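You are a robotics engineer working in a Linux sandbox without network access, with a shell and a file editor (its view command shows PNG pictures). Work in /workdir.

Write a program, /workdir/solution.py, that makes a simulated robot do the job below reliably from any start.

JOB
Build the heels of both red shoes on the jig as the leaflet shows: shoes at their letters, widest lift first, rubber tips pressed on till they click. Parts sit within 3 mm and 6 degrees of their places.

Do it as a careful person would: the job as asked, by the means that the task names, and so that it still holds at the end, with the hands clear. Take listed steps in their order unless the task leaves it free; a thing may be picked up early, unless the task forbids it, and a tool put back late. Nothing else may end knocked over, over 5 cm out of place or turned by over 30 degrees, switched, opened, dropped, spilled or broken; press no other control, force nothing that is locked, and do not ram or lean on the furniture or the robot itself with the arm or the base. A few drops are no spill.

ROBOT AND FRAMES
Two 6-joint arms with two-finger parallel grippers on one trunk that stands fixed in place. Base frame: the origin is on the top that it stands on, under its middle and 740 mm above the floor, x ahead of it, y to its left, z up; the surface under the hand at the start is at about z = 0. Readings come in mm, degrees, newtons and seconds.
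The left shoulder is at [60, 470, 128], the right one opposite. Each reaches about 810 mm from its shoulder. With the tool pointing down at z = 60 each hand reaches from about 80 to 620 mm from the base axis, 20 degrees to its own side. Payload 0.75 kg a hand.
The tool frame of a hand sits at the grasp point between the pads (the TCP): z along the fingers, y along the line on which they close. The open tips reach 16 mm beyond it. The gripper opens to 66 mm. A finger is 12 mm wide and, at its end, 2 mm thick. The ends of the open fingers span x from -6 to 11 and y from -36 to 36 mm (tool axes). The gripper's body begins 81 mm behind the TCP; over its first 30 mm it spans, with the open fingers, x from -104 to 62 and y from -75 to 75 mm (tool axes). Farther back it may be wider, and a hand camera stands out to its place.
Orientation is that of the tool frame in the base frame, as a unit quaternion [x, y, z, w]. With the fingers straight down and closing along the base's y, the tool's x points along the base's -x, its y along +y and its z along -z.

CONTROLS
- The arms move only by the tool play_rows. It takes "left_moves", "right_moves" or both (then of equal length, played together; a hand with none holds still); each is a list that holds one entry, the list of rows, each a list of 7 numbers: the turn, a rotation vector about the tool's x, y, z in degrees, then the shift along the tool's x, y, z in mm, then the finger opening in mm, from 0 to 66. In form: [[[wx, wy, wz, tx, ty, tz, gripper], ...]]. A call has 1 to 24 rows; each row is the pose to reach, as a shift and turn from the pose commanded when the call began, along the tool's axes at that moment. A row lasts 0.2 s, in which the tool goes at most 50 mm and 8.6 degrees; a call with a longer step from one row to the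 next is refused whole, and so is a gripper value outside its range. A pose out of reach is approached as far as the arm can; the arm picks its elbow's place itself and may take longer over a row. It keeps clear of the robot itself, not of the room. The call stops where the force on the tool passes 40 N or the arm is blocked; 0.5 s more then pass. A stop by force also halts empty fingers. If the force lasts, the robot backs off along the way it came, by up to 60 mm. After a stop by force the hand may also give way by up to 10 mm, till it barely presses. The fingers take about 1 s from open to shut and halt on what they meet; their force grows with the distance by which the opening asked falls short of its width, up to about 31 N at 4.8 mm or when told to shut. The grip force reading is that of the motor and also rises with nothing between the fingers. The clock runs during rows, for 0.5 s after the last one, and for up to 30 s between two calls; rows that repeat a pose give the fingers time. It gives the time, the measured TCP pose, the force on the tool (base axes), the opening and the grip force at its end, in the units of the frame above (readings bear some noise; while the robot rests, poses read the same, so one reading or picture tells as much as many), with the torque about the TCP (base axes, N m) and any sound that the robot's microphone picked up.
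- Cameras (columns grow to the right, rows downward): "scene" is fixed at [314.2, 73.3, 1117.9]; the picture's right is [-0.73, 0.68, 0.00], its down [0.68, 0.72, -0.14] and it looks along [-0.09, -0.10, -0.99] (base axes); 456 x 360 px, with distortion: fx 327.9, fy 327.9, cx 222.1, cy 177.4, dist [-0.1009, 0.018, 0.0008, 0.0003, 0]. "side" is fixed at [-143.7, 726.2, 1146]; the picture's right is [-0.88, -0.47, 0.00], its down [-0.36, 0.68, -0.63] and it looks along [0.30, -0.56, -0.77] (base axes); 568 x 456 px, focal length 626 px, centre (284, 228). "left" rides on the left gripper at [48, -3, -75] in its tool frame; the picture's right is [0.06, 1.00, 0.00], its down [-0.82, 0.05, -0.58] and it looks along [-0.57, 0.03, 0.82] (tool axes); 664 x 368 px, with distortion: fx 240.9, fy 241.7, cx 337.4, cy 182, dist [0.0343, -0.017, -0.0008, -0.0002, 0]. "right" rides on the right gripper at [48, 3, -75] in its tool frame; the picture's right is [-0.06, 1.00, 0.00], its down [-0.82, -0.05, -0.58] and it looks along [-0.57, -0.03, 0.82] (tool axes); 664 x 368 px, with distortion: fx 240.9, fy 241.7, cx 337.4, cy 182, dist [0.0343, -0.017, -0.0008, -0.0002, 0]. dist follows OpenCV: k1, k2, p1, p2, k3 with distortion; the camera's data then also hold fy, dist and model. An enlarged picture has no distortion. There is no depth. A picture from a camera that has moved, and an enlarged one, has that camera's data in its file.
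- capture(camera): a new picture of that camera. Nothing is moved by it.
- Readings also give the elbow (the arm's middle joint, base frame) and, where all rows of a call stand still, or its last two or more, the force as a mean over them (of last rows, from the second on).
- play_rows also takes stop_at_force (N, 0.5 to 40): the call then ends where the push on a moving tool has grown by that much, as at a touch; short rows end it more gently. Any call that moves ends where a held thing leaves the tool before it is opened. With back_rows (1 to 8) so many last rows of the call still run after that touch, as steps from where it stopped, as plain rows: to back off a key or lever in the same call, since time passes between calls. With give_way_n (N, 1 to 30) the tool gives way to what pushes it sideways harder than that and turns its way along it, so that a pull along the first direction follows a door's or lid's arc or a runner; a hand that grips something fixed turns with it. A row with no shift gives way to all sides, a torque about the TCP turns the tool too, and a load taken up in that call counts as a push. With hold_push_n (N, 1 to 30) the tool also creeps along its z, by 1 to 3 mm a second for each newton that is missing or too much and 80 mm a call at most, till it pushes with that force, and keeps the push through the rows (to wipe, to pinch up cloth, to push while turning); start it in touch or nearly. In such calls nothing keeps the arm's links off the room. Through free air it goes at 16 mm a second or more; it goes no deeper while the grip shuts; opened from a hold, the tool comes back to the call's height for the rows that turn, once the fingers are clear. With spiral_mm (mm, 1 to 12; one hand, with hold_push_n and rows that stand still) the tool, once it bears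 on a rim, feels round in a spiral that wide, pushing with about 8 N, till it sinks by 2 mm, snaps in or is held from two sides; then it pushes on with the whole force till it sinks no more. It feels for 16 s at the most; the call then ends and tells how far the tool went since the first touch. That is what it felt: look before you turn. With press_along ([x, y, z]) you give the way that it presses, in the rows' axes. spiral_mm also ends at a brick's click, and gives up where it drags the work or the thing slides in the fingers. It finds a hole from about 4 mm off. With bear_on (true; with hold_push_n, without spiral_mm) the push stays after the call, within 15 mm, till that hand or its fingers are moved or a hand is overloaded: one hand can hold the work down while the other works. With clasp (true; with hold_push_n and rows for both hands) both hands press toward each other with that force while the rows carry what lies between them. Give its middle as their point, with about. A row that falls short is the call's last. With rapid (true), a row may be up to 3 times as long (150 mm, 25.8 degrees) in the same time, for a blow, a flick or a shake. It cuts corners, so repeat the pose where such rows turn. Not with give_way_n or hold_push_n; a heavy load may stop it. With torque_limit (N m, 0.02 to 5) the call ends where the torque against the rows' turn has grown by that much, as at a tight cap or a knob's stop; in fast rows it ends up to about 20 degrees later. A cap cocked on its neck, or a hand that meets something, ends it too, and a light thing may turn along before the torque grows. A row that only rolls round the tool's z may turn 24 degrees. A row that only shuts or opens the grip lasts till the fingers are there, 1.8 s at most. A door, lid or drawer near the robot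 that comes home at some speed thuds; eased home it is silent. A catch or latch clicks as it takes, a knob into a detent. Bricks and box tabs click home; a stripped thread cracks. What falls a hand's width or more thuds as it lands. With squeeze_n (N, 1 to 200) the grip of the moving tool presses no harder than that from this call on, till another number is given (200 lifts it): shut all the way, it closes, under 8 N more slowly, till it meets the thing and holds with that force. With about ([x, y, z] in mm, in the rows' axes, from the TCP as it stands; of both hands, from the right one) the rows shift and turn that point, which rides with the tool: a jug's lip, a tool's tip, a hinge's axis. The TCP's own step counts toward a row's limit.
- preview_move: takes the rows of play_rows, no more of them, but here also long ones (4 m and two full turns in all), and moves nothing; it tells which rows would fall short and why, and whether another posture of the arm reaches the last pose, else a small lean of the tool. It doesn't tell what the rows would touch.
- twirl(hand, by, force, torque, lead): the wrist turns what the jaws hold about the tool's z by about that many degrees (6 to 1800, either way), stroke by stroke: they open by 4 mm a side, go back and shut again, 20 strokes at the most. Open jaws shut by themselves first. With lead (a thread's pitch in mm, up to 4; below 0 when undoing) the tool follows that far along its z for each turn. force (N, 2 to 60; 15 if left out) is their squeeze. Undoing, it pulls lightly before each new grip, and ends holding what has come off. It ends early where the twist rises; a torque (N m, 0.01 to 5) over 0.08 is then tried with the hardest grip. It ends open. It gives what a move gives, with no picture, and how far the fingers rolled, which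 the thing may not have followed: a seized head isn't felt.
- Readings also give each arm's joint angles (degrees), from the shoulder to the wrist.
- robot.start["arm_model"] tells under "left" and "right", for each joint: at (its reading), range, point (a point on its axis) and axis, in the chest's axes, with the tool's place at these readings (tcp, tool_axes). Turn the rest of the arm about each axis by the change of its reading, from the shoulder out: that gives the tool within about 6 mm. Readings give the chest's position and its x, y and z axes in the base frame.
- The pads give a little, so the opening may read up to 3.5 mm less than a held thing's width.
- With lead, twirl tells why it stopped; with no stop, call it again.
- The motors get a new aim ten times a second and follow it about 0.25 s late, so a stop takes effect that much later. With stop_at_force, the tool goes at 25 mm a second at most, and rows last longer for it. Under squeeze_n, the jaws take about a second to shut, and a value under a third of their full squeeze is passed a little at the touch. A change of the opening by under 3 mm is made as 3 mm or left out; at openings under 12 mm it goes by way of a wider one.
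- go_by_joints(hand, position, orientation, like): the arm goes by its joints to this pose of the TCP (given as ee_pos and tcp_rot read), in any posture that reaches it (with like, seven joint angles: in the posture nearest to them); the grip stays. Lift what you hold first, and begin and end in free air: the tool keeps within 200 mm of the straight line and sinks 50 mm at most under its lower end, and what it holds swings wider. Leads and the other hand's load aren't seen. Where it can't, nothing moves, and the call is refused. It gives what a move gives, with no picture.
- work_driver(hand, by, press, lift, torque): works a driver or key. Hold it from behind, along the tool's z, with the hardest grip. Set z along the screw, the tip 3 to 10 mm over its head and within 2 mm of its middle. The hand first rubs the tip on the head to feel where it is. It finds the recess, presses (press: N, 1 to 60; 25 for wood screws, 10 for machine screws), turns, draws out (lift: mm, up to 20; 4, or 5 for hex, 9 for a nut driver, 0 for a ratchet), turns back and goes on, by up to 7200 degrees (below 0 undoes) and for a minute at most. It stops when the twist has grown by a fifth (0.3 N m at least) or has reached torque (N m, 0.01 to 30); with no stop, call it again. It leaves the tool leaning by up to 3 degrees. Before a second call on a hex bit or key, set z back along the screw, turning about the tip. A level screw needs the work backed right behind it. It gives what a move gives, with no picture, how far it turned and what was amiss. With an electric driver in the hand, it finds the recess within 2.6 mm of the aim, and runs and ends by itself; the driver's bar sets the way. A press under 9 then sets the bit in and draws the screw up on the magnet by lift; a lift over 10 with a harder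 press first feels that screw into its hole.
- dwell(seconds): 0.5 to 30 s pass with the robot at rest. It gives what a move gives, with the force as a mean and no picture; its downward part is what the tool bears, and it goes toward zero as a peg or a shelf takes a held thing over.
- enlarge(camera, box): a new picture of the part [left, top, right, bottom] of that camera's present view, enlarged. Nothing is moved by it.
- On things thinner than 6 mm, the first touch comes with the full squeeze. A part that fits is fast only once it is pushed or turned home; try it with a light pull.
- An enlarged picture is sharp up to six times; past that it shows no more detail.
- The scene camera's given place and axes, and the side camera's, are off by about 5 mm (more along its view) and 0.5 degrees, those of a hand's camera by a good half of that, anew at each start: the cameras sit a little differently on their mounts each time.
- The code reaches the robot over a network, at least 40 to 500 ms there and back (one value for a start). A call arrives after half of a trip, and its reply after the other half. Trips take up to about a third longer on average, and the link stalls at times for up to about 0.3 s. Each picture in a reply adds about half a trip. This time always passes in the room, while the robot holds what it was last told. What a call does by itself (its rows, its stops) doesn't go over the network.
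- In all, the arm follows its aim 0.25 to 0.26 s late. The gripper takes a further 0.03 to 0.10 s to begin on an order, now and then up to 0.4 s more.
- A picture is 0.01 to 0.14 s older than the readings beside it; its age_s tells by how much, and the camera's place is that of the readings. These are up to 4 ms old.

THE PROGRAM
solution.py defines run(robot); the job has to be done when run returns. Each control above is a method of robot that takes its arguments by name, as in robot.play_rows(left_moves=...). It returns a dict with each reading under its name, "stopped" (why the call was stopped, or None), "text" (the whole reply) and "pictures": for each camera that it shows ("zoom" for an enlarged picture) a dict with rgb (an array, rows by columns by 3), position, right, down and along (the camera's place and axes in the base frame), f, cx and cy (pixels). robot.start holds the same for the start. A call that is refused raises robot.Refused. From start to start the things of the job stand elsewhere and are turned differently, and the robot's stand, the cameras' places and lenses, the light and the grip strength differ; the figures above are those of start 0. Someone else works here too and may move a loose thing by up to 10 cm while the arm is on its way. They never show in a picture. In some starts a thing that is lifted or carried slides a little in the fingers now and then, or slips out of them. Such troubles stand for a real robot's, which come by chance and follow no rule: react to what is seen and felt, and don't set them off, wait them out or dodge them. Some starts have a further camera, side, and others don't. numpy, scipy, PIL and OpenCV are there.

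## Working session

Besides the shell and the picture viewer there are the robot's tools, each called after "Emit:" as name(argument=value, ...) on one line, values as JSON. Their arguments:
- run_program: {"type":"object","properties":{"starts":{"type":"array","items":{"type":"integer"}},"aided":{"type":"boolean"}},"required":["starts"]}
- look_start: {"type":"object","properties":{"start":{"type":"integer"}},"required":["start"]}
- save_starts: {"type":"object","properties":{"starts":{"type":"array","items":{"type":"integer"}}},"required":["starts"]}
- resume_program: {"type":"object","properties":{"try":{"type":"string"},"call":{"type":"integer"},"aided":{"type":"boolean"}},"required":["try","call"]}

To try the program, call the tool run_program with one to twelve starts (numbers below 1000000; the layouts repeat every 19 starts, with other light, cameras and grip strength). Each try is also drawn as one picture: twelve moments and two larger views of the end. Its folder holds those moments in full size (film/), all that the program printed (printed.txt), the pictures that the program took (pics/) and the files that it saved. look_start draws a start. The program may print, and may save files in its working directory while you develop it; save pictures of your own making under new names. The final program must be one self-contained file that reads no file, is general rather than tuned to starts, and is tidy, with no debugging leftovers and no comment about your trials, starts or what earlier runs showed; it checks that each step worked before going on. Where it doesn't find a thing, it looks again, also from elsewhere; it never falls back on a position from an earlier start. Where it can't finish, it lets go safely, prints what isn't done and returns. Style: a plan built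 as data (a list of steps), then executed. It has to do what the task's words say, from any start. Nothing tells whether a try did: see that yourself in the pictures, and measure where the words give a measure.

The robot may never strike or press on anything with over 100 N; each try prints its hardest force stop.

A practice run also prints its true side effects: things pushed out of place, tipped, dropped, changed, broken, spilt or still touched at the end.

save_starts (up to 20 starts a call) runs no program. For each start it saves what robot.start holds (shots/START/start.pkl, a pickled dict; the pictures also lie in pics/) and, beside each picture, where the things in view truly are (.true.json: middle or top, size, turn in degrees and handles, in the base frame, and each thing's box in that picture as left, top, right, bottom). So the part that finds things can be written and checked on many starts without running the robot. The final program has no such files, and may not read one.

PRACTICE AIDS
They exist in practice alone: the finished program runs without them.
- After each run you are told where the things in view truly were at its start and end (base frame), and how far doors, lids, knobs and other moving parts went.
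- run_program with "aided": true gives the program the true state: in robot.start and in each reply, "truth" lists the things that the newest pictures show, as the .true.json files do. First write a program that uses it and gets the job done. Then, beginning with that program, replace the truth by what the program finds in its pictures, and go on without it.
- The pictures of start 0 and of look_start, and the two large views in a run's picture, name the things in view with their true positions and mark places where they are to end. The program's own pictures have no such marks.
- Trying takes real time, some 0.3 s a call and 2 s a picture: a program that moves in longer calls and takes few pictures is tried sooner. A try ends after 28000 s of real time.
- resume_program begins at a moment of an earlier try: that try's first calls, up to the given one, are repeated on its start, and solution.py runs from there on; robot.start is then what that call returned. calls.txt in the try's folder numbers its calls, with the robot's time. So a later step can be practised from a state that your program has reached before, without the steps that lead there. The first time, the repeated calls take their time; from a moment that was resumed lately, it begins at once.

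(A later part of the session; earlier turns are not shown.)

```bash
cd /workdir && cat src/f_job.py
```

```text
# ---------------------------------------------------------------- keeping track of the things

TRAVEL_HEIGHT = 200.0
# How far a held thing is sought between two pictures, and how far others may be nudged.
SLIDES = [SLIDE * size for size in (0.08, 1, 3)]
NUDGE, FLAT_NUDGE = spread(5, 7, 6, 6), spread(0, 3, 6, 0)
# Roll, pitch and height of the middle with which a shoe may stand, lean or lie.
SHOE_ATTITUDES = [(0, 0, 90), (0, 0, 70), (0, 25, 50), (25, 25, 45), (-25, 25, 45), (30, 0, 60), (-30, 0, 60),
                  (68, 4, 36), (-68, 4, 36), (180, 0, 50)]


class Scene:
    """The things of the job, and the ways in which the arms look for them."""

    def __init__(self, robot):
        self.belief, self.random = Belief(), np.random.default_rng(1)
        self.arms = {side: Arm(robot, side, self.belief) for side in SIDES}
        self.things, self.hand, self.picture = [], hand_points(), None
        self.jig = self.new_thing("jig", jig_shape(), nudge=FLAT_NUDGE)
        self.boards = {side: self.new_thing(f"{side} board", board_shape(side), nudge=FLAT_NUDGE) for side in SIDES}
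        self.shoes, self.parts = {}, {}
        for side, sign in SIDES.items():
            shoe = self.shoes[side] = self.new_thing(f"{side} shoe", shoe_shape(side))
            shoe.middle, shoe.place = SHOE_MIDDLE, (self.jig, pose(*np.multiply(SEAT_ON_JIG, [1, sign, 1])))
            for layer, name in enumerate(PARTS):
                part = self.parts[side, name] = self.new_thing(f"{side} {name}", part_shape(name), landmark=False)
                part.place = shoe, pose(z=layer * LAYER)

    def new_thing(self, name, shape, landmark=True, nudge=NUDGE):
        self.things.append(self.belief.add(Thing(name, shape, None, landmark, nudge), np.ones(6)))
        return self.things[-1]

    def stand_of(self, side):
        return self.boards[side], pose(*np.multiply(SEAT_ON_BOARD, [1, SIDES[side], 1]))

    # ------------------------------------------------------------ getting about

    def clearance(self, tool, held=None):
        """How much room the open gripper has to spare at this pose; held is the thing that it grips."""
        points = placed(tool, self.hand)
        table, leaflet, trunk = points[:, 2], 0.9 * (490 - points[:, 0]) + 0.45 * points[:, 2], norm(points[:, :2], axis=1)
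        room = np.min([table, leaflet, trunk - 65], axis=0)
        for thing in self.things:
            if thing.found and not isinstance(thing.parent, Arm):
                own = placed(inv(thing.pose), points)
                gap = np.min([(own @ planes[:, :3].T + planes[:, 3]).max(axis=1) for planes in thing.shape.solids], 0)
                room = np.minimum(room, gap + 99 * (thing is held) * (self.hand[:, 2] > -45))
        return (room - np.minimum(0.12 * (FINGER_REACH - self.hand[:, 2]), 8)).min()

    def travel(self, arm, goal, away=None, pace=36.0):
        """Goes to the goal, by way of the travel height if it is not close by; precisely if away is given."""
        here, via = arm.pose, []
        across, _, turn = offset(here, goal)
        if across > 45 or turn > 25:
            height = TRAVEL_HEIGHT + 60 * (turn > 25 and arm.load in self.shoes.values())
            via = [raised(end, height - end[2, 3]) for end in (here, goal) if end[2, 3] < height - 5]
        if away is None:
            arm.move(*via, goal, pace=pace)
        else:
            arm.approach(goal, away, via, pace)

    def park(self, side):
        self.travel(self.arms[side], hand_pose(290, 330 * SIDES[side], 240))

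    # ------------------------------------------------------------ looking

    def look(self, arm, *wanted):
        """Takes a picture and updates the held thing, the landmarks and the wanted things; gives those seen."""
        self.picture = arm.photograph()
        if not arm.load and arm.width > OPEN - 1:
            self.see(arm.fingers)
        seen = [arm.load] if arm.load and self.see(arm.load, SLIDES) else []
        for thing in self.things:
            if thing is not arm.load and (thing in wanted or thing.found and thing.landmark):
                if self.see(thing, [STILL, thing.nudge] if thing in wanted else None):
                    seen.append(thing)
        return seen

    def see(self, thing, leeways=None):
        """Fits a thing to the last picture; with leeways it is sought farther and farther off till it fits well."""
        best, support = None, 0
        for widened, leeway in enumerate(leeways or [STILL]):
            sighting = Sighting(self.picture, thing, self.things, leeway)
            fit = sighting.attempt(self.random, bool(leeways))
            if credible(fit) and (fit.colour > 0 if leeways else fit.support > 0.6 + 3 / fit.count):
                if not widened or fit.support > max(support + 0.07, 0.68):
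                    best, support = (sighting, fit), fit.support
            if support > 0.85:
                break
        if best:
            Sighting.accept(*best)
        return bool(best)

    def require(self, arm, *wanted):
        seen = self.look(arm, *wanted)
        for thing in wanted:
            if thing not in seen:
                thing.found = thing is arm.load
                raise Setback(f"the {thing.name} is not where it was")

    def spots(self, side, pitch, height, rivals, distance):
        """Poses on a grid over this side of the table, in view and away from the rivals that were found."""
        spots = np.mgrid[40:510:pitch, -100:560:pitch, height:height + 1].reshape(3, -1).T * [1, SIDES[side], 1]
        spots = spots + self.jig.pose[:3, 3] * [0, 1, 0]
        for rival in rivals:
            if rival.found:
                spots = spots[norm(spots - (rival.pose @ rival.middle)[:3, 3], axis=1) > distance]
        frames = np.tile(np.eye(4), (len(spots), 1, 1))
        frames[:, :3, 3] = spots
        return frames

    def best_scored(self, score, thing, frames, count):
        seen = inv(self.picture.camera.pose) @ frames
        scores = np.concatenate([score(thing.shape, some) for some in np.array_split(seen, 1 + len(seen) // 3000)])
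        return frames[np.argsort(-scores)[:min(count, np.count_nonzero(scores > 0.03))]]

    def hunt_part(self, side, part):
        """Searches the last picture for a part on the table, the board, the jig or its shoe."""
        frames, shoe = list(self.spots(side, 6, 12, self.parts.values(), 25)), self.shoes[side]
        if shoe.found:
            slope = np.gradient(SOLE[:, 3], SOLE[:, 0])
            frames += [shoe.pose @ pose(x, y, np.interp(x, SOLE[:, 0], SOLE[:, 3]),
                                        pitch=-np.interp(x, SOLE[:, 0], slope) / DEG)
                       for x in range(30, 200, 6) for y in range(-30, 31, 6)]
            frames += [shoe.pose @ pose(x, y, z) for x in range(-24, 25, 6) for y in range(-18, 19, 6)
                       for z in (part.place[1][2, 3], PIN_HEIGHT)]
        frames = self.best_scored(self.picture.blob_score, part, np.array(frames), 600)
        frames = np.concatenate([frames @ pose(yaw=yaw) for yaw in range(0, 360, 24)])
        return self.hunt(part, frames, 3.5, spread(1.5, 10, 4, 6), 30)

    def hunt_shoe(self, side, shoe):
        """Searches the last picture for a shoe that may stand, lean or lie anywhere on this side."""
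        picture, frames = self.picture, []
        leather = cv2.blur(np.maximum(picture.colour("red"), 0.6 * picture.colour("tan")) * picture.free, (15, 15))
        for roll, pitch, height in SHOE_ATTITUDES:
            spots = self.spots(side, 12, height, self.shoes.values(), 40)
            likely = leather[picture.cells(picture.project((inv(picture.camera.pose) @ spots)[:, :3, 3]))]
            spots = spots[np.argsort(-likely)[:min(300, np.count_nonzero(likely > 0.15))]]
            frames += [spots @ pose(0, 0, 0, yaw, pitch, roll) @ inv(SHOE_MIDDLE) for yaw in range(0, 360, 15)]
        frames = self.best_scored(picture.colour_score, shoe, np.concatenate(frames), 3000)
        return self.hunt(shoe, frames, 6, spread(9, 7, 7, 10), 70)

    def hunt(self, thing, frames, slack, deviations, least_edges):
        """Tries the most promising of these poses in the last picture, and takes the best fit."""
        if not len(frames):
            return False
        picture, trials, last = self.picture, [], thing.pose
        scores = picture.score(thing.shape, inv(picture.camera.pose) @ frames, slack, picture.free)
        frames = frames[np.argsort(-scores)]
        while len(frames) and len(trials) < 6:
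            seed = frames[0]
            frames = frames[(norm(((frames - seed) @ thing.middle)[:, :3, 3], axis=1) > 4 * slack)
                            | ((frames[:, :3, :3] * seed[:3, :3]).sum(axis=(1, 2)) < 2.3)]
            thing.suppose(seed, deviations)
            trials.append((Sighting(picture, thing, self.things).attempt(self.random, True), seed))
        trials = [(fit, seed) for fit, seed in trials if credible(fit) and fit.count > least_edges
                  and fit.support > 0.6 and fit.colour > 0.05 and fit.surprise < 18]
        if trials:
            fit, seed = max(trials, key=lambda trial: merit(trial[0]))
            thing.suppose(seed, deviations)
            Sighting(picture, thing, self.things).accept(fit)
        else:
            thing.suppose(last, deviations)
        return thing.found

    def locate(self, side, thing):
        """Looks for a thing whose place is not known: first where it was last, then from other places."""
        arm, sign = self.arms[side], SIDES[side]
        x, y, _ = (thing.pose @ thing.middle)[:3, 3]
        views = [(x - 95, y, 0), (x - 130, y - 70 * sign, 0), (x - 40, y + 70 * sign, 0)]
        views += [(x, sign * y, lean) for x, lean in ((200, 0), (330, 0), (330, -25)) for y in (60, 200, 350)]
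        for x, y, lean in views:
            if thing.found:
                return
            self.travel(arm, hand_pose(np.clip(x, 110, 380), sign * np.clip(sign * y, 0, 450), 230, lean))
            self.look(arm)
            if (self.hunt_shoe if thing.landmark else self.hunt_part)(side, thing):
                self.confirm(side, thing)
        if not thing.found:
            raise Setback(f"the {thing.name} was not found")

    def confirm(self, side, thing):
        """Takes a second look, from another side, at a thing that a hunt has found."""
        arm, sign = self.arms[side], SIDES[side]
        x, y, _ = (thing.pose @ thing.middle)[:3, 3]
        x, y = np.clip(x - 65, 100, 400), sign * np.clip(sign * y + 35, 0, 480)
        self.travel(arm, hand_pose(x, y, TRAVEL_HEIGHT, yaw=-28 * sign))
        thing.loosen(spread(1, 1, 3, 3))
        thing.found = thing in self.look(arm, thing)

    def locate_plate(self, side, plate, guess):
        """Looks for the jig or a board; unless it is known already, it is sought all around this guess."""
        arm, sign = self.arms[side], SIDES[side]
        for back, out in ((100, 0), (70, 80), (130, -50), (40, -30), (160, 60)):
            x, y = guess[0, 3] - back, sign * guess[1, 3] + out
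            self.travel(arm, hand_pose(np.clip(x, 150, 380), sign * np.clip(y, 50, 450), 230, lean=3))
            if not plate.found:
                plate.suppose(guess, np.array([0.1, 0.1, 6, 30, 50, 0.5]))
            if plate in self.look(arm, plate):
                return
        plate.found = False
        raise Setback(f"the {plate.name} was not found")

    def regain(self, side, plate):
        """Finds the jig or a board anew after it has been moved."""
        plate.found = False
        self.locate_plate(side, plate, pose(*plate.pose[:2, 3], yaw=heading(plate.pose)))

    def survey(self, side):
        arm, sign, board, shoe = self.arms[side], SIDES[side], self.boards[side], self.shoes[side]
        self.locate_plate(side, self.jig, pose(330, 20))
        self.locate_plate(side, board, self.jig.pose @ pose(20, sign * 280))
        stand = board.pose @ self.stand_of(side)[1]
        self.travel(arm, levelled(stand) @ hand_pose(5, sign * 25, 130))
        shoe.suppose(stand, spread(3, 5, 12, 4))
        self.look(arm, shoe)
        self.travel(arm, levelled(board.pose) @ hand_pose(-75, sign * 55, 190))
        self.look(arm, board)
        for part in (self.parts[side, name] for name in PARTS):
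            if not part.found:
                part.suppose(board.pose @ pose(0, sign * 50), STILL)
                self.hunt_part(side, part)
        arm.gauge_friction()


# ---------------------------------------------------------------- the job

# The pull that draws a shoe off its peg.
SHOE_WEIGHT = 6.0
SPINDLE_DEPTH = 24.0
# A held shoe meets the spindle best this far ahead and outward of its seat.
SPINDLE_AIM = (1.3, 1.0)
# How a thing may shift as the fingers close on it, in the tool's axes.
SETTLING = np.array([1.5, 1.0, 2.0, 0.6, 1.5, 0.7])
# How high a tip perches on the pins before it is pressed, and how far off their middle it may be.
PERCH, TIP_LEEWAY = 2.4, 1.9
PRESS_POINT = hand_pose(4.0, 0, TREAD + FINGER_REACH)
PRESS_FORCES = range(13, 35, 3)
BLOCK_HEIGHT = 16.0
# The least clearance accepted; it is counted beyond a margin of up to 8 mm.
TIGHTEST = -6.0
# The middle of a shoe that lies on the free table behind the left board.
LANDING = (100.0, 215.0, 28.0)


def waist_grasps(side):
    """Tool poses that take a shoe by its waist from the side of the sole, each with its awkwardness."""
    return [(abs(roll) / 8 + abs(lean - 12) / 12 + about / 60,
             pose(58, -3.6 * SIDES[side], 2 + 0.35 * abs(roll), roll=roll) @ hand_pose(0, 0, 0, lean) @ pose(yaw=about))
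            for roll in range(-24, 25, 6) for lean in range(-36, 49, 12) for about in (0, 180)]


def instep_grasps(side, up):
    """Tool poses that take a shoe by sole and instep; up is the sign of its y axis that points upward."""
    instep = pose(85.5, -3.0 * SIDES[side], -6, pitch=-31)
    return [(roll / 12 + abs(lean) / 12 + about / 180,
             instep @ pose(z=0.2 * roll, roll=up * (roll - 90)) @ hand_pose(0, 0, 6, lean) @ pose(yaw=about))
            for roll in (0, 6, 12, 18) for lean in range(-24, 25, 12) for about in (0, 180)]


def misfit(thing, place=None):
    """How far a thing is from its place: across, in height, and in degrees."""
    base, own = place or thing.place
    return offset(thing.pose, base.pose @ own)


class Job(Scene):
    """The handling of shoes and parts."""

    def __init__(self, robot):
        super().__init__(robot)
        self.clicked, self.refused, self.sources = set(), set(), {}

    def line_up(self, arm, goal, wanted, away=UP, across=0.9, turn=1.5, pace=36.0):
        """Brings the tool to goal(), looking and correcting till it is there."""
        for attempt in range(6):
            self.travel(arm, goal(), away, pace)
            self.require(arm, *wanted)
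            miss = offset(arm.pose, goal(), away)
            if miss[0] < across + 0.2 * attempt and abs(miss[1]) < 4 and miss[2] < turn + 0.3 * attempt:
                return
        raise Setback(f"the {arm.side} hand does not come to its place")

    def pick(self, arm, thing, grasp, standoff, widest=OPEN):
        """Takes a thing at the tool pose grasp(), coming along the fingers."""
        def goal(distance):
            return backed(grasp(), distance) @ inv(arm.fingers.value)

        away = -grasp()[:3, 2]
        arm.grip = OPEN
        self.travel(arm, goal(standoff + 35), away)
        thing.loosen(spread(0.3, 1, 2, 1))
        self.require(arm, thing)
        self.line_up(arm, lambda: goal(standoff), [thing], away, across=1.5, turn=2.5)
        if arm.advance(goal(0), away, extra=4) > 5:
            thing.found = False
            raise Setback(f"the fingers do not get around the {thing.name}")
        self.look(arm, thing)
        thing.hand_to(arm)
        arm.load, self.sources[arm.side] = thing, arm.pose
        arm.set_grip(0)
        thing.loosen(SETTLING)
        self.boards[arm.side].loosen(spread(0, 0.5, 1.5, 0))
        if arm.width > widest:
            arm.let_go()
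            arm.set_grip(OPEN)
            raise Setback(f"the fingers closed on more than the {thing.name}")

    def set_down(self, arm, place, hover, rest, pace, leeway):
        """Threads the held thing on from hover above its place, and lets it go at rest() above it."""
        thing, (base, own) = arm.load, place

        def goal(height):
            return raised(base.pose @ own, height) @ inv(thing.value)

        def verify(height):
            self.require(arm, thing)
            across, above, _ = misfit(thing, place)
            if across > leeway or above > height + 5:
                arm.rise(max(hover - above, 0) + 10)
                raise Setback(f"the {thing.name} did not go on")

        wanted = [thing] if thing.landmark else [thing, base]
        self.travel(arm, goal(hover + 15), UP, pace)
        self.require(arm, *wanted)
        self.line_up(arm, lambda: goal(hover), wanted, pace=pace)
        threaded = max(hover - 15, rest())
        arm.advance(goal(threaded), extra=2)
        verify(threaded)
        if threaded > rest() + 1:
            arm.advance(goal(rest()), extra=6)
            if thing.landmark:
                verify(rest() + 3)
        arm.let_go(base)
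        arm.set_grip(OPEN)
        arm.rise(hover + 30 - max(rest(), 0))

    # ------------------------------------------------------------ the shoes

    def room_for(self, arm, tool, away, held):
        """The least clearance on the way in to this tool pose from the side away; none if out of reach."""
        poses = [pose(*distance * away) @ tool for distance in (0, 25, 50)]
        room = min(self.clearance(each, held) for each in poses)
        return room if room > TIGHTEST and all(arm.posture(each)[1] < 1 for each in poses[::2]) else -np.inf

    def shoe_place(self, side, grasp):
        """Where a shoe held this way can go: the jig, or else its stand to be taken anew."""
        for base, own in (self.shoes[side].place, self.stand_of(side)):
            if self.room_for(self.arms[side], base.pose @ own @ grasp, UP, self.shoes[side]) > -2:
                return base, own
        return None

    def choose_grasp(self, side, grasps, leads_on):
        """The least awkward of these grasps of the shoe, given the room around it."""
        arm, shoe = self.arms[side], self.shoes[side]
        least, best = np.inf, None
        for awkward, grasp in sorted(grasps, key=lambda choice: choice[0]):
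            if awkward < least:
                tool = shoe.pose @ grasp
                awkward += 0.6 * max(0, 2 - self.room_for(arm, tool, -tool[:3, 2], shoe))
                if awkward < least and leads_on(grasp):
                    least, best = awkward, grasp
        if best is None:
            raise Setback(f"the {shoe.name} lies where the hand cannot take it")
        return best

    def landing(self, side):
        """The pose of a shoe that lies on the free table, on the same side as now."""
        sign, up = SIDES[side], np.sign(self.shoes[side].pose[2, 1])
        return pose(*np.multiply(LANDING, [1, sign, 1]), 90 * up - 30 * sign, 4, 68 * up) @ inv(SHOE_MIDDLE)

    def take_shoe(self, side):
        """Takes a shoe by its waist or, if it lies on its side among other things, by sole and instep."""
        arm, shoe, landing = self.arms[side], self.shoes[side], self.landing(side)
        if tilt(shoe.pose) > 48 and norm(((shoe.pose - landing) @ SHOE_MIDDLE)[:3, 3]) > 70:
            grasp = self.choose_grasp(side, instep_grasps(side, np.sign(shoe.pose[2, 1])),
                                      lambda choice: self.room_for(arm, landing @ choice, UP, shoe) > TIGHTEST)
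            self.pick(arm, shoe, lambda: shoe.pose @ grasp, 50)
        else:
            grasp = self.choose_grasp(side, waist_grasps(side), lambda choice: self.shoe_place(side, choice))
            self.pick(arm, shoe, lambda: shoe.pose @ grasp, 32)
        arm.rise(70, SHOE_WEIGHT)
        self.boards[side].loosen(spread(0, 1.5, 4, 0))
        self.belief.loosen(arm.flex, FLEX)

    def lay_out(self, side):
        """Lays a shoe that is held by sole and instep where its waist can be reached."""
        arm, shoe, landing = self.arms[side], self.shoes[side], self.landing(side)
        self.travel(arm, raised(landing, 35) @ inv(shoe.value), UP, 20)
        self.look(arm)
        arm.advance(landing @ inv(shoe.value), extra=3)
        arm.let_go()
        arm.set_grip(OPEN)
        arm.move(backed(arm.pose, 70))
        shoe.found = False

    def on_jig(self, side):
        across, above, turn = misfit(self.shoes[side])
        return self.shoes[side].found and across < 4 and abs(above) < 3.5 and turn < 2.5

    def mount_shoe(self, side):
        arm, shoe = self.arms[side], self.shoes[side]
        if not arm.load:
            self.locate(side, shoe)
            if self.on_jig(side):
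                return
            self.take_shoe(side)
        if abs(shoe.value[2, 2]) < 0.4:
            self.lay_out(side)
            raise Setback(f"the {shoe.name} has yet to be taken by its waist")
        self.require(arm, shoe)
        base, own = self.shoe_place(side, inv(shoe.value)) or shoe.place
        self.travel(arm, base.pose @ own @ pose(-95, 110 * SIDES[side], 60) @ inv(shoe.value), UP, 20)
        if base not in self.look(arm, base):
            self.regain(side, base)
            raise Setback(f"the {base.name} was not where it had been")
        arm.move(raised(base.pose @ own, 55) @ inv(shoe.value), pace=20)
        aim = own @ pose(*np.multiply(SPINDLE_AIM, [1, SIDES[side]]))
        self.set_down(arm, (base, aim), SPINDLE_DEPTH + 7, lambda: -1, 20, 6)
        shoe.suppose(own, spread(1.5, 1.5, 1.5, 1.5), base)

    def check_shoe(self, side):
        """Looks at the shoe from above and, if that leaves doubt, from the side."""
        arm, shoe = self.arms[side], self.shoes[side]
        for aside in (20, 70):
            self.travel(arm, levelled(shoe.pose) @ hand_pose(-15, aside * SIDES[side], 85, lean=5))
            shoe.found = shoe in self.look(arm, shoe)
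            if self.on_jig(side):
                return
        raise Setback(f"the {shoe.name} does not sit on the jig")

    # ------------------------------------------------------------ the lifts and tips

    def on_pins(self, side, name):
        part = self.parts[side, name]
        across, above, turn = misfit(part)
        widest, highest = (TIP_LEEWAY, PERCH + 2.7) if name == TIP else (2.5, 6)
        return part.found and across < widest and -4 < above < highest and turn < 10

    def pinch(self, side, height):
        """The tool's pose with the fingertips this high on a part; it leans where that spares the arm a stretch."""
        over_heel = self.shoes[side].pose @ hand_pose(10, 0, 50)
        lean = 20 * (self.arms[side].angles_for(over_heel)[2] < LEAST_BEND)
        return hand_pose(1.8, 0, height - lean / 25, lean) @ pose(-FINGERTIP[1], 0, -FINGER_REACH)

    def add_part(self, side, name):
        arm, shoe, part = self.arms[side], self.shoes[side], self.parts[side, name]
        seat = part.place[1]
        if not arm.load:
            self.locate(side, part)
            if self.on_pins(side, name) and part not in self.refused:
                return
            self.refused.discard(part)
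            on_block = abs(part.pose[2, 3] - BLOCK_HEIGHT) < 3.5 and tilt(part.pose) < 4
            clear = (0 if name == TIP else -2.5) if on_block else 0.7 if part.pose[2, 3] < 60 else 2.5
            grasp = self.pinch(side, clear)
            self.pick(arm, part, lambda: (levelled(part.pose) if tilt(part.pose) < 4 else part.pose) @ grasp, 17,
                      widest=2 * PARTS[name][2] + 1.9)
            arm.rise(35)
        self.require(arm, part)

        def rest():
            """The height at which the fingertips still clear the layer below."""
            tips = np.array([(x, sign * arm.width / 2, FINGER_REACH) for x in FINGERTIP for sign in (1, -1)])
            return max(name == TIP, -placed(inv(part.value), tips)[:, 2].min()) + 0.5

        self.set_down(arm, part.place, PIN_HEIGHT + 5 - seat[2, 3], rest, 36, TIP_LEEWAY if name == TIP else 3.5)
        if name == TIP:
            part.suppose(raised(seat, PERCH), spread(1.5, 1.5, 0.8, 0.8), shoe)
        else:
            part.suppose(seat, spread(0.4, 1, 0.4, 0.4), shoe)

    def check_part(self, side, name):
        """Looks at the heel from above and, if that leaves doubt, from the side."""
        arm, shoe, part = self.arms[side], self.shoes[side], self.parts[side, name]
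        for aside in (0, 45):
            view = shoe.pose @ part.place[1] @ pose(y=aside * SIDES[side]) @ self.pinch(side, 38)
            if norm((arm.pose - view)[:3, 3]) > 30:
                self.travel(arm, view)
            self.require(arm, shoe)
            part.found = self.see(part, [STILL, NUDGE])
            if self.on_pins(side, name):
                return
        raise Setback(f"the {part.name} does not sit on the pins")

    def press_tip(self, side):
        arm, shoe, tip = self.arms[side], self.shoes[side], self.parts[side, TIP]

        def goal(height):
            return shoe.pose @ pose(z=misfit(tip)[1] + height) @ tip.place[1] @ PRESS_POINT @ inv(arm.fingers.value)

        def clicked():
            return "snap" in arm.sounds or "click" in arm.sounds

        if tip in self.clicked and self.on_pins(side, TIP):
            return
        self.clicked.discard(tip)
        if tip in self.refused or not self.on_pins(side, TIP):
            self.add_part(side, TIP)
            self.check_part(side, TIP)
        arm.set_grip(0)
        self.line_up(arm, lambda: goal(6), [])
        arm.sounds = ""
        self.refused.add(tip)
        try:
            arm.advance(goal(-1.5))
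            arm.push(PRESS_FORCES, lambda: clicked() or arm.force[2] > 31)
        finally:
            if clicked():
                self.clicked.add(tip)
                self.refused.discard(tip)
            shoe.loosen(spread(1, 1, 0.5, 0.3))
            tip.suppose(raised(tip.place[1], PERCH * (not clicked())), spread(1, 1, 0.6, 1), shoe)
        arm.rise(40)
        arm.set_grip(OPEN)

    def check_tip(self, side):
        tip = self.parts[side, TIP]
        self.check_part(side, TIP)
        if tip not in self.clicked:
            raise Setback(f"the {tip.name} has not clicked home")

    # ------------------------------------------------------------ after a setback

    def back_off(self, side):
        """Frees the hand, and trusts the arm's calibration a little less."""
        arm = self.arms[side]
        self.belief.loosen(arm.flex, FLEX)
        if not arm.load:
            if arm.pose[2, 3] < TRAVEL_HEIGHT - 20:
                arm.move(backed(arm.pose, 35))
            arm.set_grip(OPEN)

    def recover(self, side):
        """Gets ready for another attempt; a shoe that has gone out of sight may have moved with the jig."""
        shoe = self.shoes[side]
        self.back_off(side)
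        if shoe.parent is self.jig and not shoe.found:
            self.regain(side, self.jig)
            self.look(self.arms[side], shoe)

    def give_up(self, side):
        """Puts what the hand holds back where it was taken, and clears the hand."""
        arm = self.arms[side]
        if arm.load:
            self.travel(arm, raised(self.sources[side], 40), UP, 20)
            arm.advance(self.sources[side])
            arm.let_go()
        self.back_off(side)
        self.park(side)


Step = namedtuple("Step", "text action check subject")

PLAN = ([Step(f"clear the {side} hand", Job.park, None, (side,)) for side in SIDES]
        + [Step(f"find the things on the {side}", Job.survey, None, (side,)) for side in reversed(SIDES)]
        + [Step(f"set the {side} shoe on the jig", Job.mount_shoe, Job.check_shoe, (side,)) for side in SIDES]
        + [Step(f"put the {name} on the {side} shoe", Job.add_part, Job.check_part, (side, name))
           for name in PARTS if name != TIP for side in SIDES]
        + [step for side in SIDES for step in (
            Step(f"put the {TIP} on the {side} shoe", Job.add_part, Job.check_part, (side, TIP)),
            Step(f"press the {side} tip home", Job.press_tip, Job.check_tip, (side,)))]
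        + [Step(f"make sure of the {side} shoe", Job.mount_shoe, Job.check_shoe, (side,)) for side in reversed(SIDES)]
        + [Step(f"clear the {side} hand", Job.park, None, (side,)) for side in SIDES])
ATTEMPTS = 10


def carry_out(job, step):
    """Works at a step till its check passes; gives None, or what kept it from being done."""
    side, trouble = step.subject[0], None
    for _ in range(ATTEMPTS):
        try:
            if trouble:
                job.recover(side)
            for other, arm in job.arms.items():
                if other != side and abs(arm.pose[1, 3]) < 250:
                    job.park(other)
            step.action(job, *step.subject)
            if step.check:
                step.check(job, *step.subject)
            return None
        except Setback as setback:
            trouble = setback
    return trouble


def run(robot):
    job = Job(robot)
    for number, step in enumerate(PLAN):
        trouble = carry_out(job, step)
        if trouble:
            print("Stopped:", trouble)
            print("Not done:", "; ".join(later.text for later in PLAN[number:] if later.check))
            for side in SIDES:
                carry_out(job, Step("let go", Job.give_up, None, (side,)))
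            return
    print("Both heels are built.")
```

```bash
cd /workdir && cat src/a_geometry.py src/b_shapes.py src/c_belief.py
```

```text
"""Builds the heels of both red shoes on the heeling jig.

Each hand works on the shoe and the parts of its own side. The hand cameras fit outline models of
the things to every picture, and one Kalman filter turns these fits into the poses of the things and
the errors of the arms. The job itself is the list PLAN at the end of the file.

Lengths are in mm, angles in degrees. A pose is a 4 x 4 matrix; a twist is a turn and a shift.
"""
from collections import namedtuple
from functools import cached_property

import cv2
import numpy as np
from numpy.linalg import inv, norm
from scipy.spatial import ConvexHull
from scipy.spatial.transform import Rotation

DEG = np.pi / 180
UP = np.array([0.0, 0.0, 1.0])
SIDES = {"right": -1, "left": 1}


class Setback(Exception):
    """A step did not work out."""


# ---------------------------------------------------------------- geometry

def compose(rotation, shift):
    result = np.eye(4)
    result[:3, :3], result[:3, 3] = rotation, shift
    return result


def pose(x=0.0, y=0.0, z=0.0, yaw=0.0, pitch=0.0, roll=0.0):
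    return compose(Rotation.from_euler("ZYX", [yaw, pitch, roll], degrees=True).as_matrix(), [x, y, z])


def hand_pose(x, y, z, lean=0.0, yaw=0.0):
    """The tool pointing down, its fingers leaning ahead by lean."""
    return pose(x, y, z, yaw, 180 - lean)


def raised(frame, height):
    return pose(z=height) @ frame


def backed(frame, distance):
    return frame @ pose(z=-distance)


def heading(frame):
    return np.arctan2(frame[1, 0], frame[0, 0]) / DEG


def levelled(frame):
    return pose(*frame[:3, 3], yaw=heading(frame))


def tilt(frame):
    return np.arccos(np.clip(frame[2, 2], -1, 1)) / DEG


def turn_of(frame):
    return Rotation.from_matrix(frame[:3, :3]).as_rotvec(degrees=True)


def turned(frames, vectors):
    return vectors @ np.swapaxes(frames[..., :3, :3], -1, -2)


def placed(frames, points):
    return turned(frames, points) + frames[..., None, :3, 3]


def unit(vectors):
    return vectors / (norm(vectors, axis=-1, keepdims=True) + 1e-12)


def skew(vectors):
    return np.cross(np.eye(3), vectors[..., None, :])


def screw_terms(turns):
    """The rotation for these turns, and the matrix that takes a twist's shift to the pose's."""
    cross = skew(turns * DEG)
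    square = cross @ cross
    angle = np.maximum(norm(turns, axis=-1) * DEG, 1e-4)[..., None, None]
    sine, versine = np.sin(angle) / angle, (1 - np.cos(angle)) / angle ** 2
    return (np.eye(3) + sine * cross + versine * square,
            np.eye(3) + versine * cross + (1 - sine) / angle ** 2 * square)


def exp(twists):
    rotation, sweep = screw_terms(twists[..., :3])
    result = np.zeros(twists.shape[:-1] + (4, 4))
    result[..., :3, :3], result[..., :3, 3:], result[..., 3, 3] = rotation, sweep @ twists[..., 3:, None], 1
    return result


def log(frame):
    turn = turn_of(frame)
    return np.r_[turn, np.linalg.solve(screw_terms(turn)[1], frame[:3, 3])]


def adjoint(frame):
    """Takes twists from the frame's axes to those of its parent."""
    result = np.zeros((6, 6))
    result[:3, :3] = result[3:, 3:] = frame[:3, :3]
    result[3:, :3] = DEG * skew(frame[:3, 3]) @ frame[:3, :3]
    return result


def offset(frame, goal, way=UP):
    """How far a pose is from its goal: across the given way, along it, and in degrees."""
    shift = frame[:3, 3] - goal[:3, 3]
    return norm(np.cross(shift, way)), shift @ way, norm(turn_of(inv(frame) @ goal))


def stages(length):
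    """Fractions of a way of this many steps, setting off and arriving gently."""
    steps = np.arange(int(np.ceil(length)) + 2)
    speeds = np.minimum(np.minimum(steps, steps[::-1]) * 0.35 + 0.35, 1)
    return np.cumsum(speeds) / speeds.sum()


def between(start, end, pace):
    """Poses on the straight way from start to end, at most pace apart."""
    turn, shift = turn_of(inv(start) @ end), end[:3, 3] - start[:3, 3]
    return [compose(start[:3, :3] @ Rotation.from_rotvec(turn * part, degrees=True).as_matrix(),
                    start[:3, 3] + shift * part) for part in stages(max(norm(shift) / pace, norm(turn) / 6))]


# ---------------------------------------------------------------- what the things look like

# Colours as log(red / green), log(green / blue) and brightness.
COLOURS = {"steel": (0.01, 0.0, 95), "wood": (0.10, 0.23, 210), "tan": (0.19, 0.30, 190),
           "red": (1.35, -0.05, 130), "brown": (0.38, 0.25, 110), "cream": (0.06, 0.14, 215),
           "orange": (0.50, 0.62, 175), "grey": (0.04, 0.01, 150), "black": (-0.05, -0.02, 42)}

# The parts from the bottom up: colour, how far the top face reaches to the back and to the side of
# the middle between its two holes, and by how much the bottom face is larger.
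PARTS = {"brown lift": ("brown", 28.8, 26.5, 1.03), "cream lift": ("cream", 27.2, 24.75, 1.03),
         "orange lift": ("orange", 25.55, 22.95, 1.035), "grey lift": ("grey", 23.95, 21.15, 1.035),
         "rubber tip": ("black", 23.1, 20.27, 0.99)}
TIP = "rubber tip"
HALF_HEEL = np.array([[-1, -0.912, -0.807, -0.605, -0.308, 0.088, 0.88], [0.311, 0.54, 0.68, 0.828, 0.938, 1, 0.972]])
# Where the ribs of a tip's tread lie, and their half lengths.
RIBS = {-14: 11, -7: 15, 0: 16, 7: 16, 14: 16}
# The height of a lift, of a tip, and of a tip with its ribs.
LAYER, TIP_BODY, TREAD = 7.0, 7.4, 8.4
PIN_X, PIN_HEIGHT = 10.0, 32.5

# The left sole, from the heel seat between the pins: x, its two borders in y, and its height.
SOLE = np.array([
    [-29.8, 8.75, -8.75, 0], [-27.6, 14.5, -14.5, 0], [-24.0, 19.4, -19.5, 0], [-18.8, 22.9, -23.0, 0],
    [-11.8, 25.4, -25.5, 0], [-3.8, 27.3, -27.5, 0], [4.2, 27.8, -28.0, 0], [14.2, 27.5, -27.7, 0],
    [24.2, 26.8, -27.7, 0], [34.2, 25.6, -28.2, 0.5], [44.2, 24.6, -29.3, 2.7], [54.2, 23.7, -30.4, 6.6],
    [64.2, 23.0, -30.7, 12.0], [74.2, 24.4, -31.7, 17.1], [84.2, 28.0, -34.2, 22.7], [94.2, 32.0, -36.5, 27.8],
    [104.2, 35.7, -38.0, 31.5], [114.2, 39.3, -39.7, 33.7], [124.2, 41.3, -40.0, 34.2], [134.2, 41.5, -38.7, 34.2],
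    [146.2, 41.1, -36.7, 34.2], [158.2, 39.9, -34.2, 34.2], [170.2, 37.6, -30.4, 34.2], [182.2, 34.6, -26.1, 34.2],
    [190.2, 32.2, -22.9, 34.2], [196.8, 24.4, -15.2, 34.2]])
SOLE_THICKNESS = 3.5
# Along the shoe: the far side of the last, and where the red upper ends.
CREST = ([-30, -20, -8, 40, 70, 85, 100, 115, 150, 185, 197], [-20, -70, -80, -78, -61, -45, -27, -14, -3, 5, 15])
TOPLINE = ([-30, 0, 40, 60, 95, 115, 197], [-55, -58, -47, -37, -12, -8, 15])
SHOE_MIDDLE = pose(70, 0, -15)
SEAT_ON_JIG, SEAT_ON_BOARD = (-84.0, 52.0, 112.0), (-83.0, -87.4, 96.0)

# Borders of the letters as (up, right) in letter heights, with the paint on their left.
LETTERS = {
    "left": [[(0, 0), (0, 0.76), (0.15, 0.76), (0.15, 0.2), (1, 0.2), (1, 0), (0, 0)]],
    "right": [[(0.73, 0.85), (0.88, 0.79), (1, 0.59), (1, 0), (0, 0), (0, 0.2), (0.385, 0.2), (0.385, 0.455),
               (0, 0.69), (0, 0.925), (0.38, 0.635)],
              [(0.535, 0.53), (0.535, 0.2), (0.83, 0.2), (0.83, 0.53)]],
}


def outline(x, left, right, z):
    """A closed outline, counter-clockwise from above, from the two borders of a face."""
    x, left, right, z = np.broadcast_arrays(x, left, right, z)
    return np.r_[np.c_[x, right, z], np.c_[x, left, z][::-1]].astype(float)


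def circle(x, y, z, radius, corners=12):
    angles = (np.arange(corners) + 0.5) * 2 * np.pi / corners
    return np.c_[x + radius * np.cos(angles), y + radius * np.sin(angles), np.full(corners, z)]


class Shape:
    """Samples of a thing's edges and colours, and the convex solids with which it hides others.

    An edge shows where just one of the two faces that meet in it is turned to the camera. A top
    rim also shows as a crease where the wall under it looks wide enough. A plain shape is of one
    colour, which lies on the left of its edges.
    """

    def __init__(self, spacing, plain=False):
        self.spacing, self.plain = spacing, plain
        self.samples, self.solids, self.patches = [], [], []

    def edge(self, start, end, face, other_face, painted=False, wall=0.0, spacing=None):
        length = norm(end - start)
        count = max(1, round(length / (spacing or self.spacing)))
        for part in (np.arange(count) + 0.5) / count:
            self.samples.append(np.r_[start + (end - start) * part, unit(end - start), face, other_face,
                                      painted, wall, length / count])

    def prism(self, top, bottom, rims=True, corners=False, solid=True):
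        ahead = np.roll(top, -1, axis=0) - top
        walls = unit(np.cross(ahead, top - bottom))
        for i in range(len(top)):
            j = (i + 1) % len(top)
            if rims:
                lid = unit(np.cross([ahead[i, 0], 0, ahead[i, 2]], [0, ahead[i, 0], 0]) + 1e-6 * UP)
                self.edge(top[i], top[j], lid, walls[i], wall=norm(top[i] - bottom[i]))
                self.edge(bottom[i], bottom[j], -lid, walls[i])
            if corners:
                self.edge(top[i], bottom[i], walls[i - 1], walls[i])
        if solid:
            self.solid(np.r_[top, bottom])

    def paint(self, border, spacing):
        """The border of a dark mark on a level face; the mark lies on its left."""
        for start, end in zip(border, border[1:]):
            self.edge(start, end, UP, -UP, painted=True, spacing=spacing)

    def letter(self, side, x, y, z, height):
        for border in LETTERS[side]:
            self.paint(np.array([(x + up * height, y - right * height, z) for up, right in border]), height / 5)

    def solid(self, points):
        self.solids.append(np.unique(ConvexHull(points).equations.round(3), axis=0))

    def patch(self, colour, points, facing=UP, weight=1.0):
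        """Points that have this colour, or with a negative weight points that lack it."""
        self.patches.append((colour, points, np.broadcast_to(facing, points.shape), weight / len(points)))

    def finished(self):
        table = np.array(self.samples)
        self.points, self.along, self.face, self.other_face = np.split(table[:, :12], 4, axis=1)
        self.painted, self.wall, self.length = table[:, 12] > 0, table[:, 13], table[:, 14]
        return self


def plate_shape(half_x, half_y, top, bevel, colour):
    shape = Shape(spacing=9)
    shape.prism(outline([-half_x, half_x], half_y, -half_y, top),
                outline([bevel - half_x, half_x - bevel], half_y - bevel, bevel - half_y, 0))
    ring = circle(0, 0, 0, 1, 24)
    ring *= [half_x, half_y, 0] / abs(ring).max(axis=1, keepdims=True)
    shape.patch(colour, np.r_[ring * 0.9, ring[::3] * 0.5] + top * UP)
    shape.patch(colour, ring * 1.12, weight=-0.6)
    return shape


def jig_shape():
    top = 9.5
    shape = plate_shape(120, 99.8, top, 1.1, "steel")
    for sign in SIDES.values():
        x, y = SEAT_ON_JIG[0] + PIN_X, sign * SEAT_ON_JIG[1]
        shape.prism(circle(x, y, 31.5, 11), circle(x, y, top, 11), corners=True)
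        shape.prism(circle(x, y, 51, 4), circle(x, y, 32, 4), rims=False, corners=True)
        middle, half = sign * np.array([54.5, 54]), np.array([28.1, 23.5])
        rest = outline([68.7, 101.8], middle + half, middle - half, 116)
        shape.prism(rest, rest - 107 * UP, rims=False, corners=True)
    shape.letter("left", -15.5, 63.8, top, 32.4)
    shape.letter("left", -114.35, 59.9, top, 21)
    shape.letter("right", -15.15, -38.85, top, 31.7)
    shape.letter("right", -114.1, -43.5, top, 20.5)
    return shape.finished()


def board_shape(side):
    shape = plate_shape(125.2, 135.3, 7.8, 0.4, "wood")
    middle = SIDES[side] * SEAT_ON_BOARD[1]
    post = outline([66, 105], middle + 29, middle - 29, 102)
    shape.solid(np.r_[post, post - 94 * UP])
    peg = circle(SEAT_ON_BOARD[0] + PIN_X, middle, 34, 5)
    shape.solid(np.r_[peg, peg - 26 * UP])
    return shape.finished()


def shoe_shape(side):
    shape = Shape(spacing=5)
    x, left, right, z = SOLE.T
    if side == "right":
        left, right = -right, -left
    sole = outline(x, left, right, z)
    shape.prism(sole, sole - SOLE_THICKNESS * UP, solid=False)
    for pin in (-PIN_X, PIN_X):
        shape.prism(circle(pin, 0, PIN_HEIGHT - 3, 2.55), circle(pin, 0, 3, 2.55), rims=False, corners=True)
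    shape.letter(side, 133.65, {"left": 11.25, "right": 8.5}[side], 34.2, 25.5)
    crest, topline = (np.c_[sole[:, :2] * [1, width], np.interp(sole[:, 0], *line)]
                      for width, line in ((0.3, CREST), (0.8, TOPLINE)))
    for start, end in ((-30, 35), (34, 65), (64, 115), (114, 198)):
        piece = (sole[:, 0] > start) & (sole[:, 0] < end)
        shape.solid(np.r_[sole[piece], topline[piece], crest[piece]])
    shape.patch("tan", outline(x, left - 8, right + 8, z)[3::2])
    sideways = unit(sole * [0, 1, 0])
    for depth in (0.3, 0.8):
        shape.patch("red", (sole + depth * (topline - sole))[1::2], facing=sideways[1::2], weight=0.6)
    around = np.r_[sole[::3] + 12 * UP, crest[::3] * [1.08, 1, 1] - 8 * UP]
    shape.patch("red", around, facing=unit(around * [0, 1, 0]), weight=-0.6)
    return shape.finished()


def part_shape(name):
    shape = Shape(spacing=4, plain=True)
    colour, length, width, flare = PARTS[name]
    x, y = HALF_HEEL * [[length], [width]]
    top = outline(x, y, -y, TIP_BODY if name == TIP else LAYER)
    shape.prism(top, top * [flare, flare, 0])
    if name == TIP:
        for middle, half in RIBS.items():
            rib = outline([middle - 1.2, middle + 1.2], half, -half, TREAD)
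            shape.paint(rib[[0, 3, 2, 1, 0]], 10)
    else:
        for hole in (-PIN_X, PIN_X):
            rim = circle(hole, 0, LAYER, 2.88, 10)
            for start, end in zip(rim, np.roll(rim, 1, axis=0)):
                shape.edge(start, end, UP, -UP)
    shape.patch(colour, top * [0.75, 0.75, 1])
    shape.patch(colour, top * [1.35, 1.35, 0.5], weight=-0.5)
    if colour == "brown":
        shape.patch("tan", top * [0.75, 0.75, 1], weight=-1)
    return shape.finished()


def finger_lines(sign, opening):
    """The line along a finger that borders it in its camera's picture: outer side, tip, inner side."""
    line = np.array([[12.25, 11.56, -5], [8.2, 0.98, 17], [8.2, 0, 16.7], [-1.9, -0.1, 16.7], [-17.06, 4.1, -25]])
    return (line + [0, opening / 2, 0]) * [1, sign, 1]


def hand_points():
    """Points that fill the open gripper, from blocks given as (x, y, z) of two corners of each end."""
    blocks = [((-3, 33, 16), (9, 36, 16), (-34, 35, -50), (30, 64, -50)),
              ((-34, 35, -50), (30, 64, -50), (-30, 40, -73), (30, 64, -73)),
              ((-30, 0, -73), (30, 78, -73), (-30, 0, -98), (30, 78, -98)),
              ((40, 0, -72), (62, 15, -72), (40, 0, -90), (62, 15, -90)),
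              ((-112, 0, -95), (-40, 25, -95), (-112, 0, -135), (-40, 25, -135)),
              ((-40, 0, -110), (40, 40, -110), (-45, 0, -240), (45, 45, -240))]
    points = []
    for near, far, back_near, back_far in np.array(blocks, float):
        pitch = 8 - near[2] / 20
        for part in np.linspace(0, 1, int((near[2] - back_near[2]) / pitch) + 2):
            low, high = near + part * (back_near - near), far + part * (back_far - far)
            points += [(x, y, low[2]) for x in np.linspace(low[0], high[0], int((high[0] - low[0]) / pitch) + 2)
                       for y in np.linspace(low[1], high[1], int((high[1] - low[1]) / pitch) + 2)]
    return np.r_[points, np.multiply(points, [1, -1, 1])]


def finger_shape(opening):
    shape = Shape(spacing=2.5)
    for sign in (1, -1):
        line = finger_lines(sign, opening)
        for i in (0, 2, 3):
            shape.edge(line[i], line[i + 1], -UP, UP)
    return shape.finished()


# ---------------------------------------------------------------- what is known, and how well

def spread(tip, yaw, across, height):
    """Standard deviations of a pose's six errors."""
    return np.array([tip, tip, yaw, across, across, height], float)


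class Belief:
    """One Gaussian over the errors of all poses and joint offsets, six numbers for each."""

    def __init__(self):
        self.blocks, self.cov = [], np.zeros((0, 0))

    def add(self, block, deviations):
        block.belief, block.at = self, slice(len(self.cov), len(self.cov) + 6)
        self.blocks.append(block)
        self.cov = np.pad(self.cov, (0, 6))
        self.loosen(block, deviations)
        return block

    def loosen(self, block, deviations, keep=1.0, about=None):
        """Makes a block less certain; about is the pose, in its frame, in whose axes it may have moved."""
        root = np.diag(deviations) if about is None else adjoint(about) * deviations
        self.cov[block.at] *= keep
        self.cov[:, block.at] *= keep
        self.cov[block.at, block.at] += root @ root.T

    def absorb(self, relation, measured, information, pull):
        """Takes in a fitted pose; relation() gives that pose as believed, with its Jacobian."""
        before = [block.value for block in self.blocks]
        change = np.zeros(len(self.cov))
        for _ in range(6):
            believed, jacobian = relation()
            miss = log(believed @ inv(measured)) - jacobian @ change
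            if np.any(change) and norm(miss + jacobian @ change - expected) < 0.02:
                break
            cross = self.cov @ jacobian.T
            gain = cross @ inv(np.eye(6) + information @ jacobian @ cross)
            change = gain @ (pull - information @ miss)
            expected = miss + jacobian @ change
            for block, value in zip(self.blocks, before):
                block.value = block.moved(value, change[block.at])
        self.cov -= gain @ information @ cross.T
        self.cov = (self.cov + self.cov.T) / 2


class Offsets:
    """By how much an arm's joints stand off their readings."""

    def __init__(self):
        self.value = np.zeros(6)

    @staticmethod
    def moved(value, change):
        return value + change


class Frame:
    """An uncertain pose, given in its parent's frame, or in the room's if it has none."""

    def __init__(self, value, parent=None):
        self.value, self.parent = value, parent

    @staticmethod
    def moved(value, change):
        return value @ exp(change)

    def state(self):
        """The pose in the room, and the Jacobian of its twist over the belief's errors."""
        base, jacobian = self.parent.state() if self.parent else (np.eye(4), np.zeros((6, len(self.belief.cov))))
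        own = base @ self.value
        jacobian[:, self.at] += adjoint(own)
        return own, jacobian

    @property
    def pose(self):
        return self.parent.pose @ self.value if self.parent else self.value

    def seen_from(self, other):
        (own, jacobian), (base, base_jacobian) = self.state(), other.state()
        return inv(base) @ own, adjoint(inv(base)) @ (jacobian - base_jacobian)

    def hand_to(self, parent):
        """Lets the frame ride on another parent from now on."""
        own, jacobian = self.seen_from(parent) if parent else self.state()
        mix = np.eye(len(self.belief.cov))
        mix[self.at] = adjoint(inv(own)) @ jacobian
        self.belief.cov = mix @ self.belief.cov @ mix.T
        self.value, self.parent = own, parent


class Thing(Frame):
    """Something that can be seen; its place is where it belongs, as another thing and a pose on that."""

    def __init__(self, name, shape, parent=None, landmark=False, nudge=None):
        super().__init__(np.eye(4), parent)
        self.name, self.shape, self.landmark, self.nudge, self.found = name, shape, landmark, nudge, False
        self.middle, self.place = np.eye(4), None

    @property
    def pivot(self):
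        """The pose about which the thing moves by chance: the tool's if it is held, else its middle."""
        return inv(self.value) if isinstance(self.parent, Arm) else self.middle

    def loosen(self, deviations, keep=1.0):
        self.belief.loosen(self, deviations, keep, self.pivot)

    def suppose(self, value, deviations, parent=None):
        """Forgets where the thing was and starts from a guess."""
        self.value, self.parent = value, parent
        self.loosen(deviations, keep=0)
```

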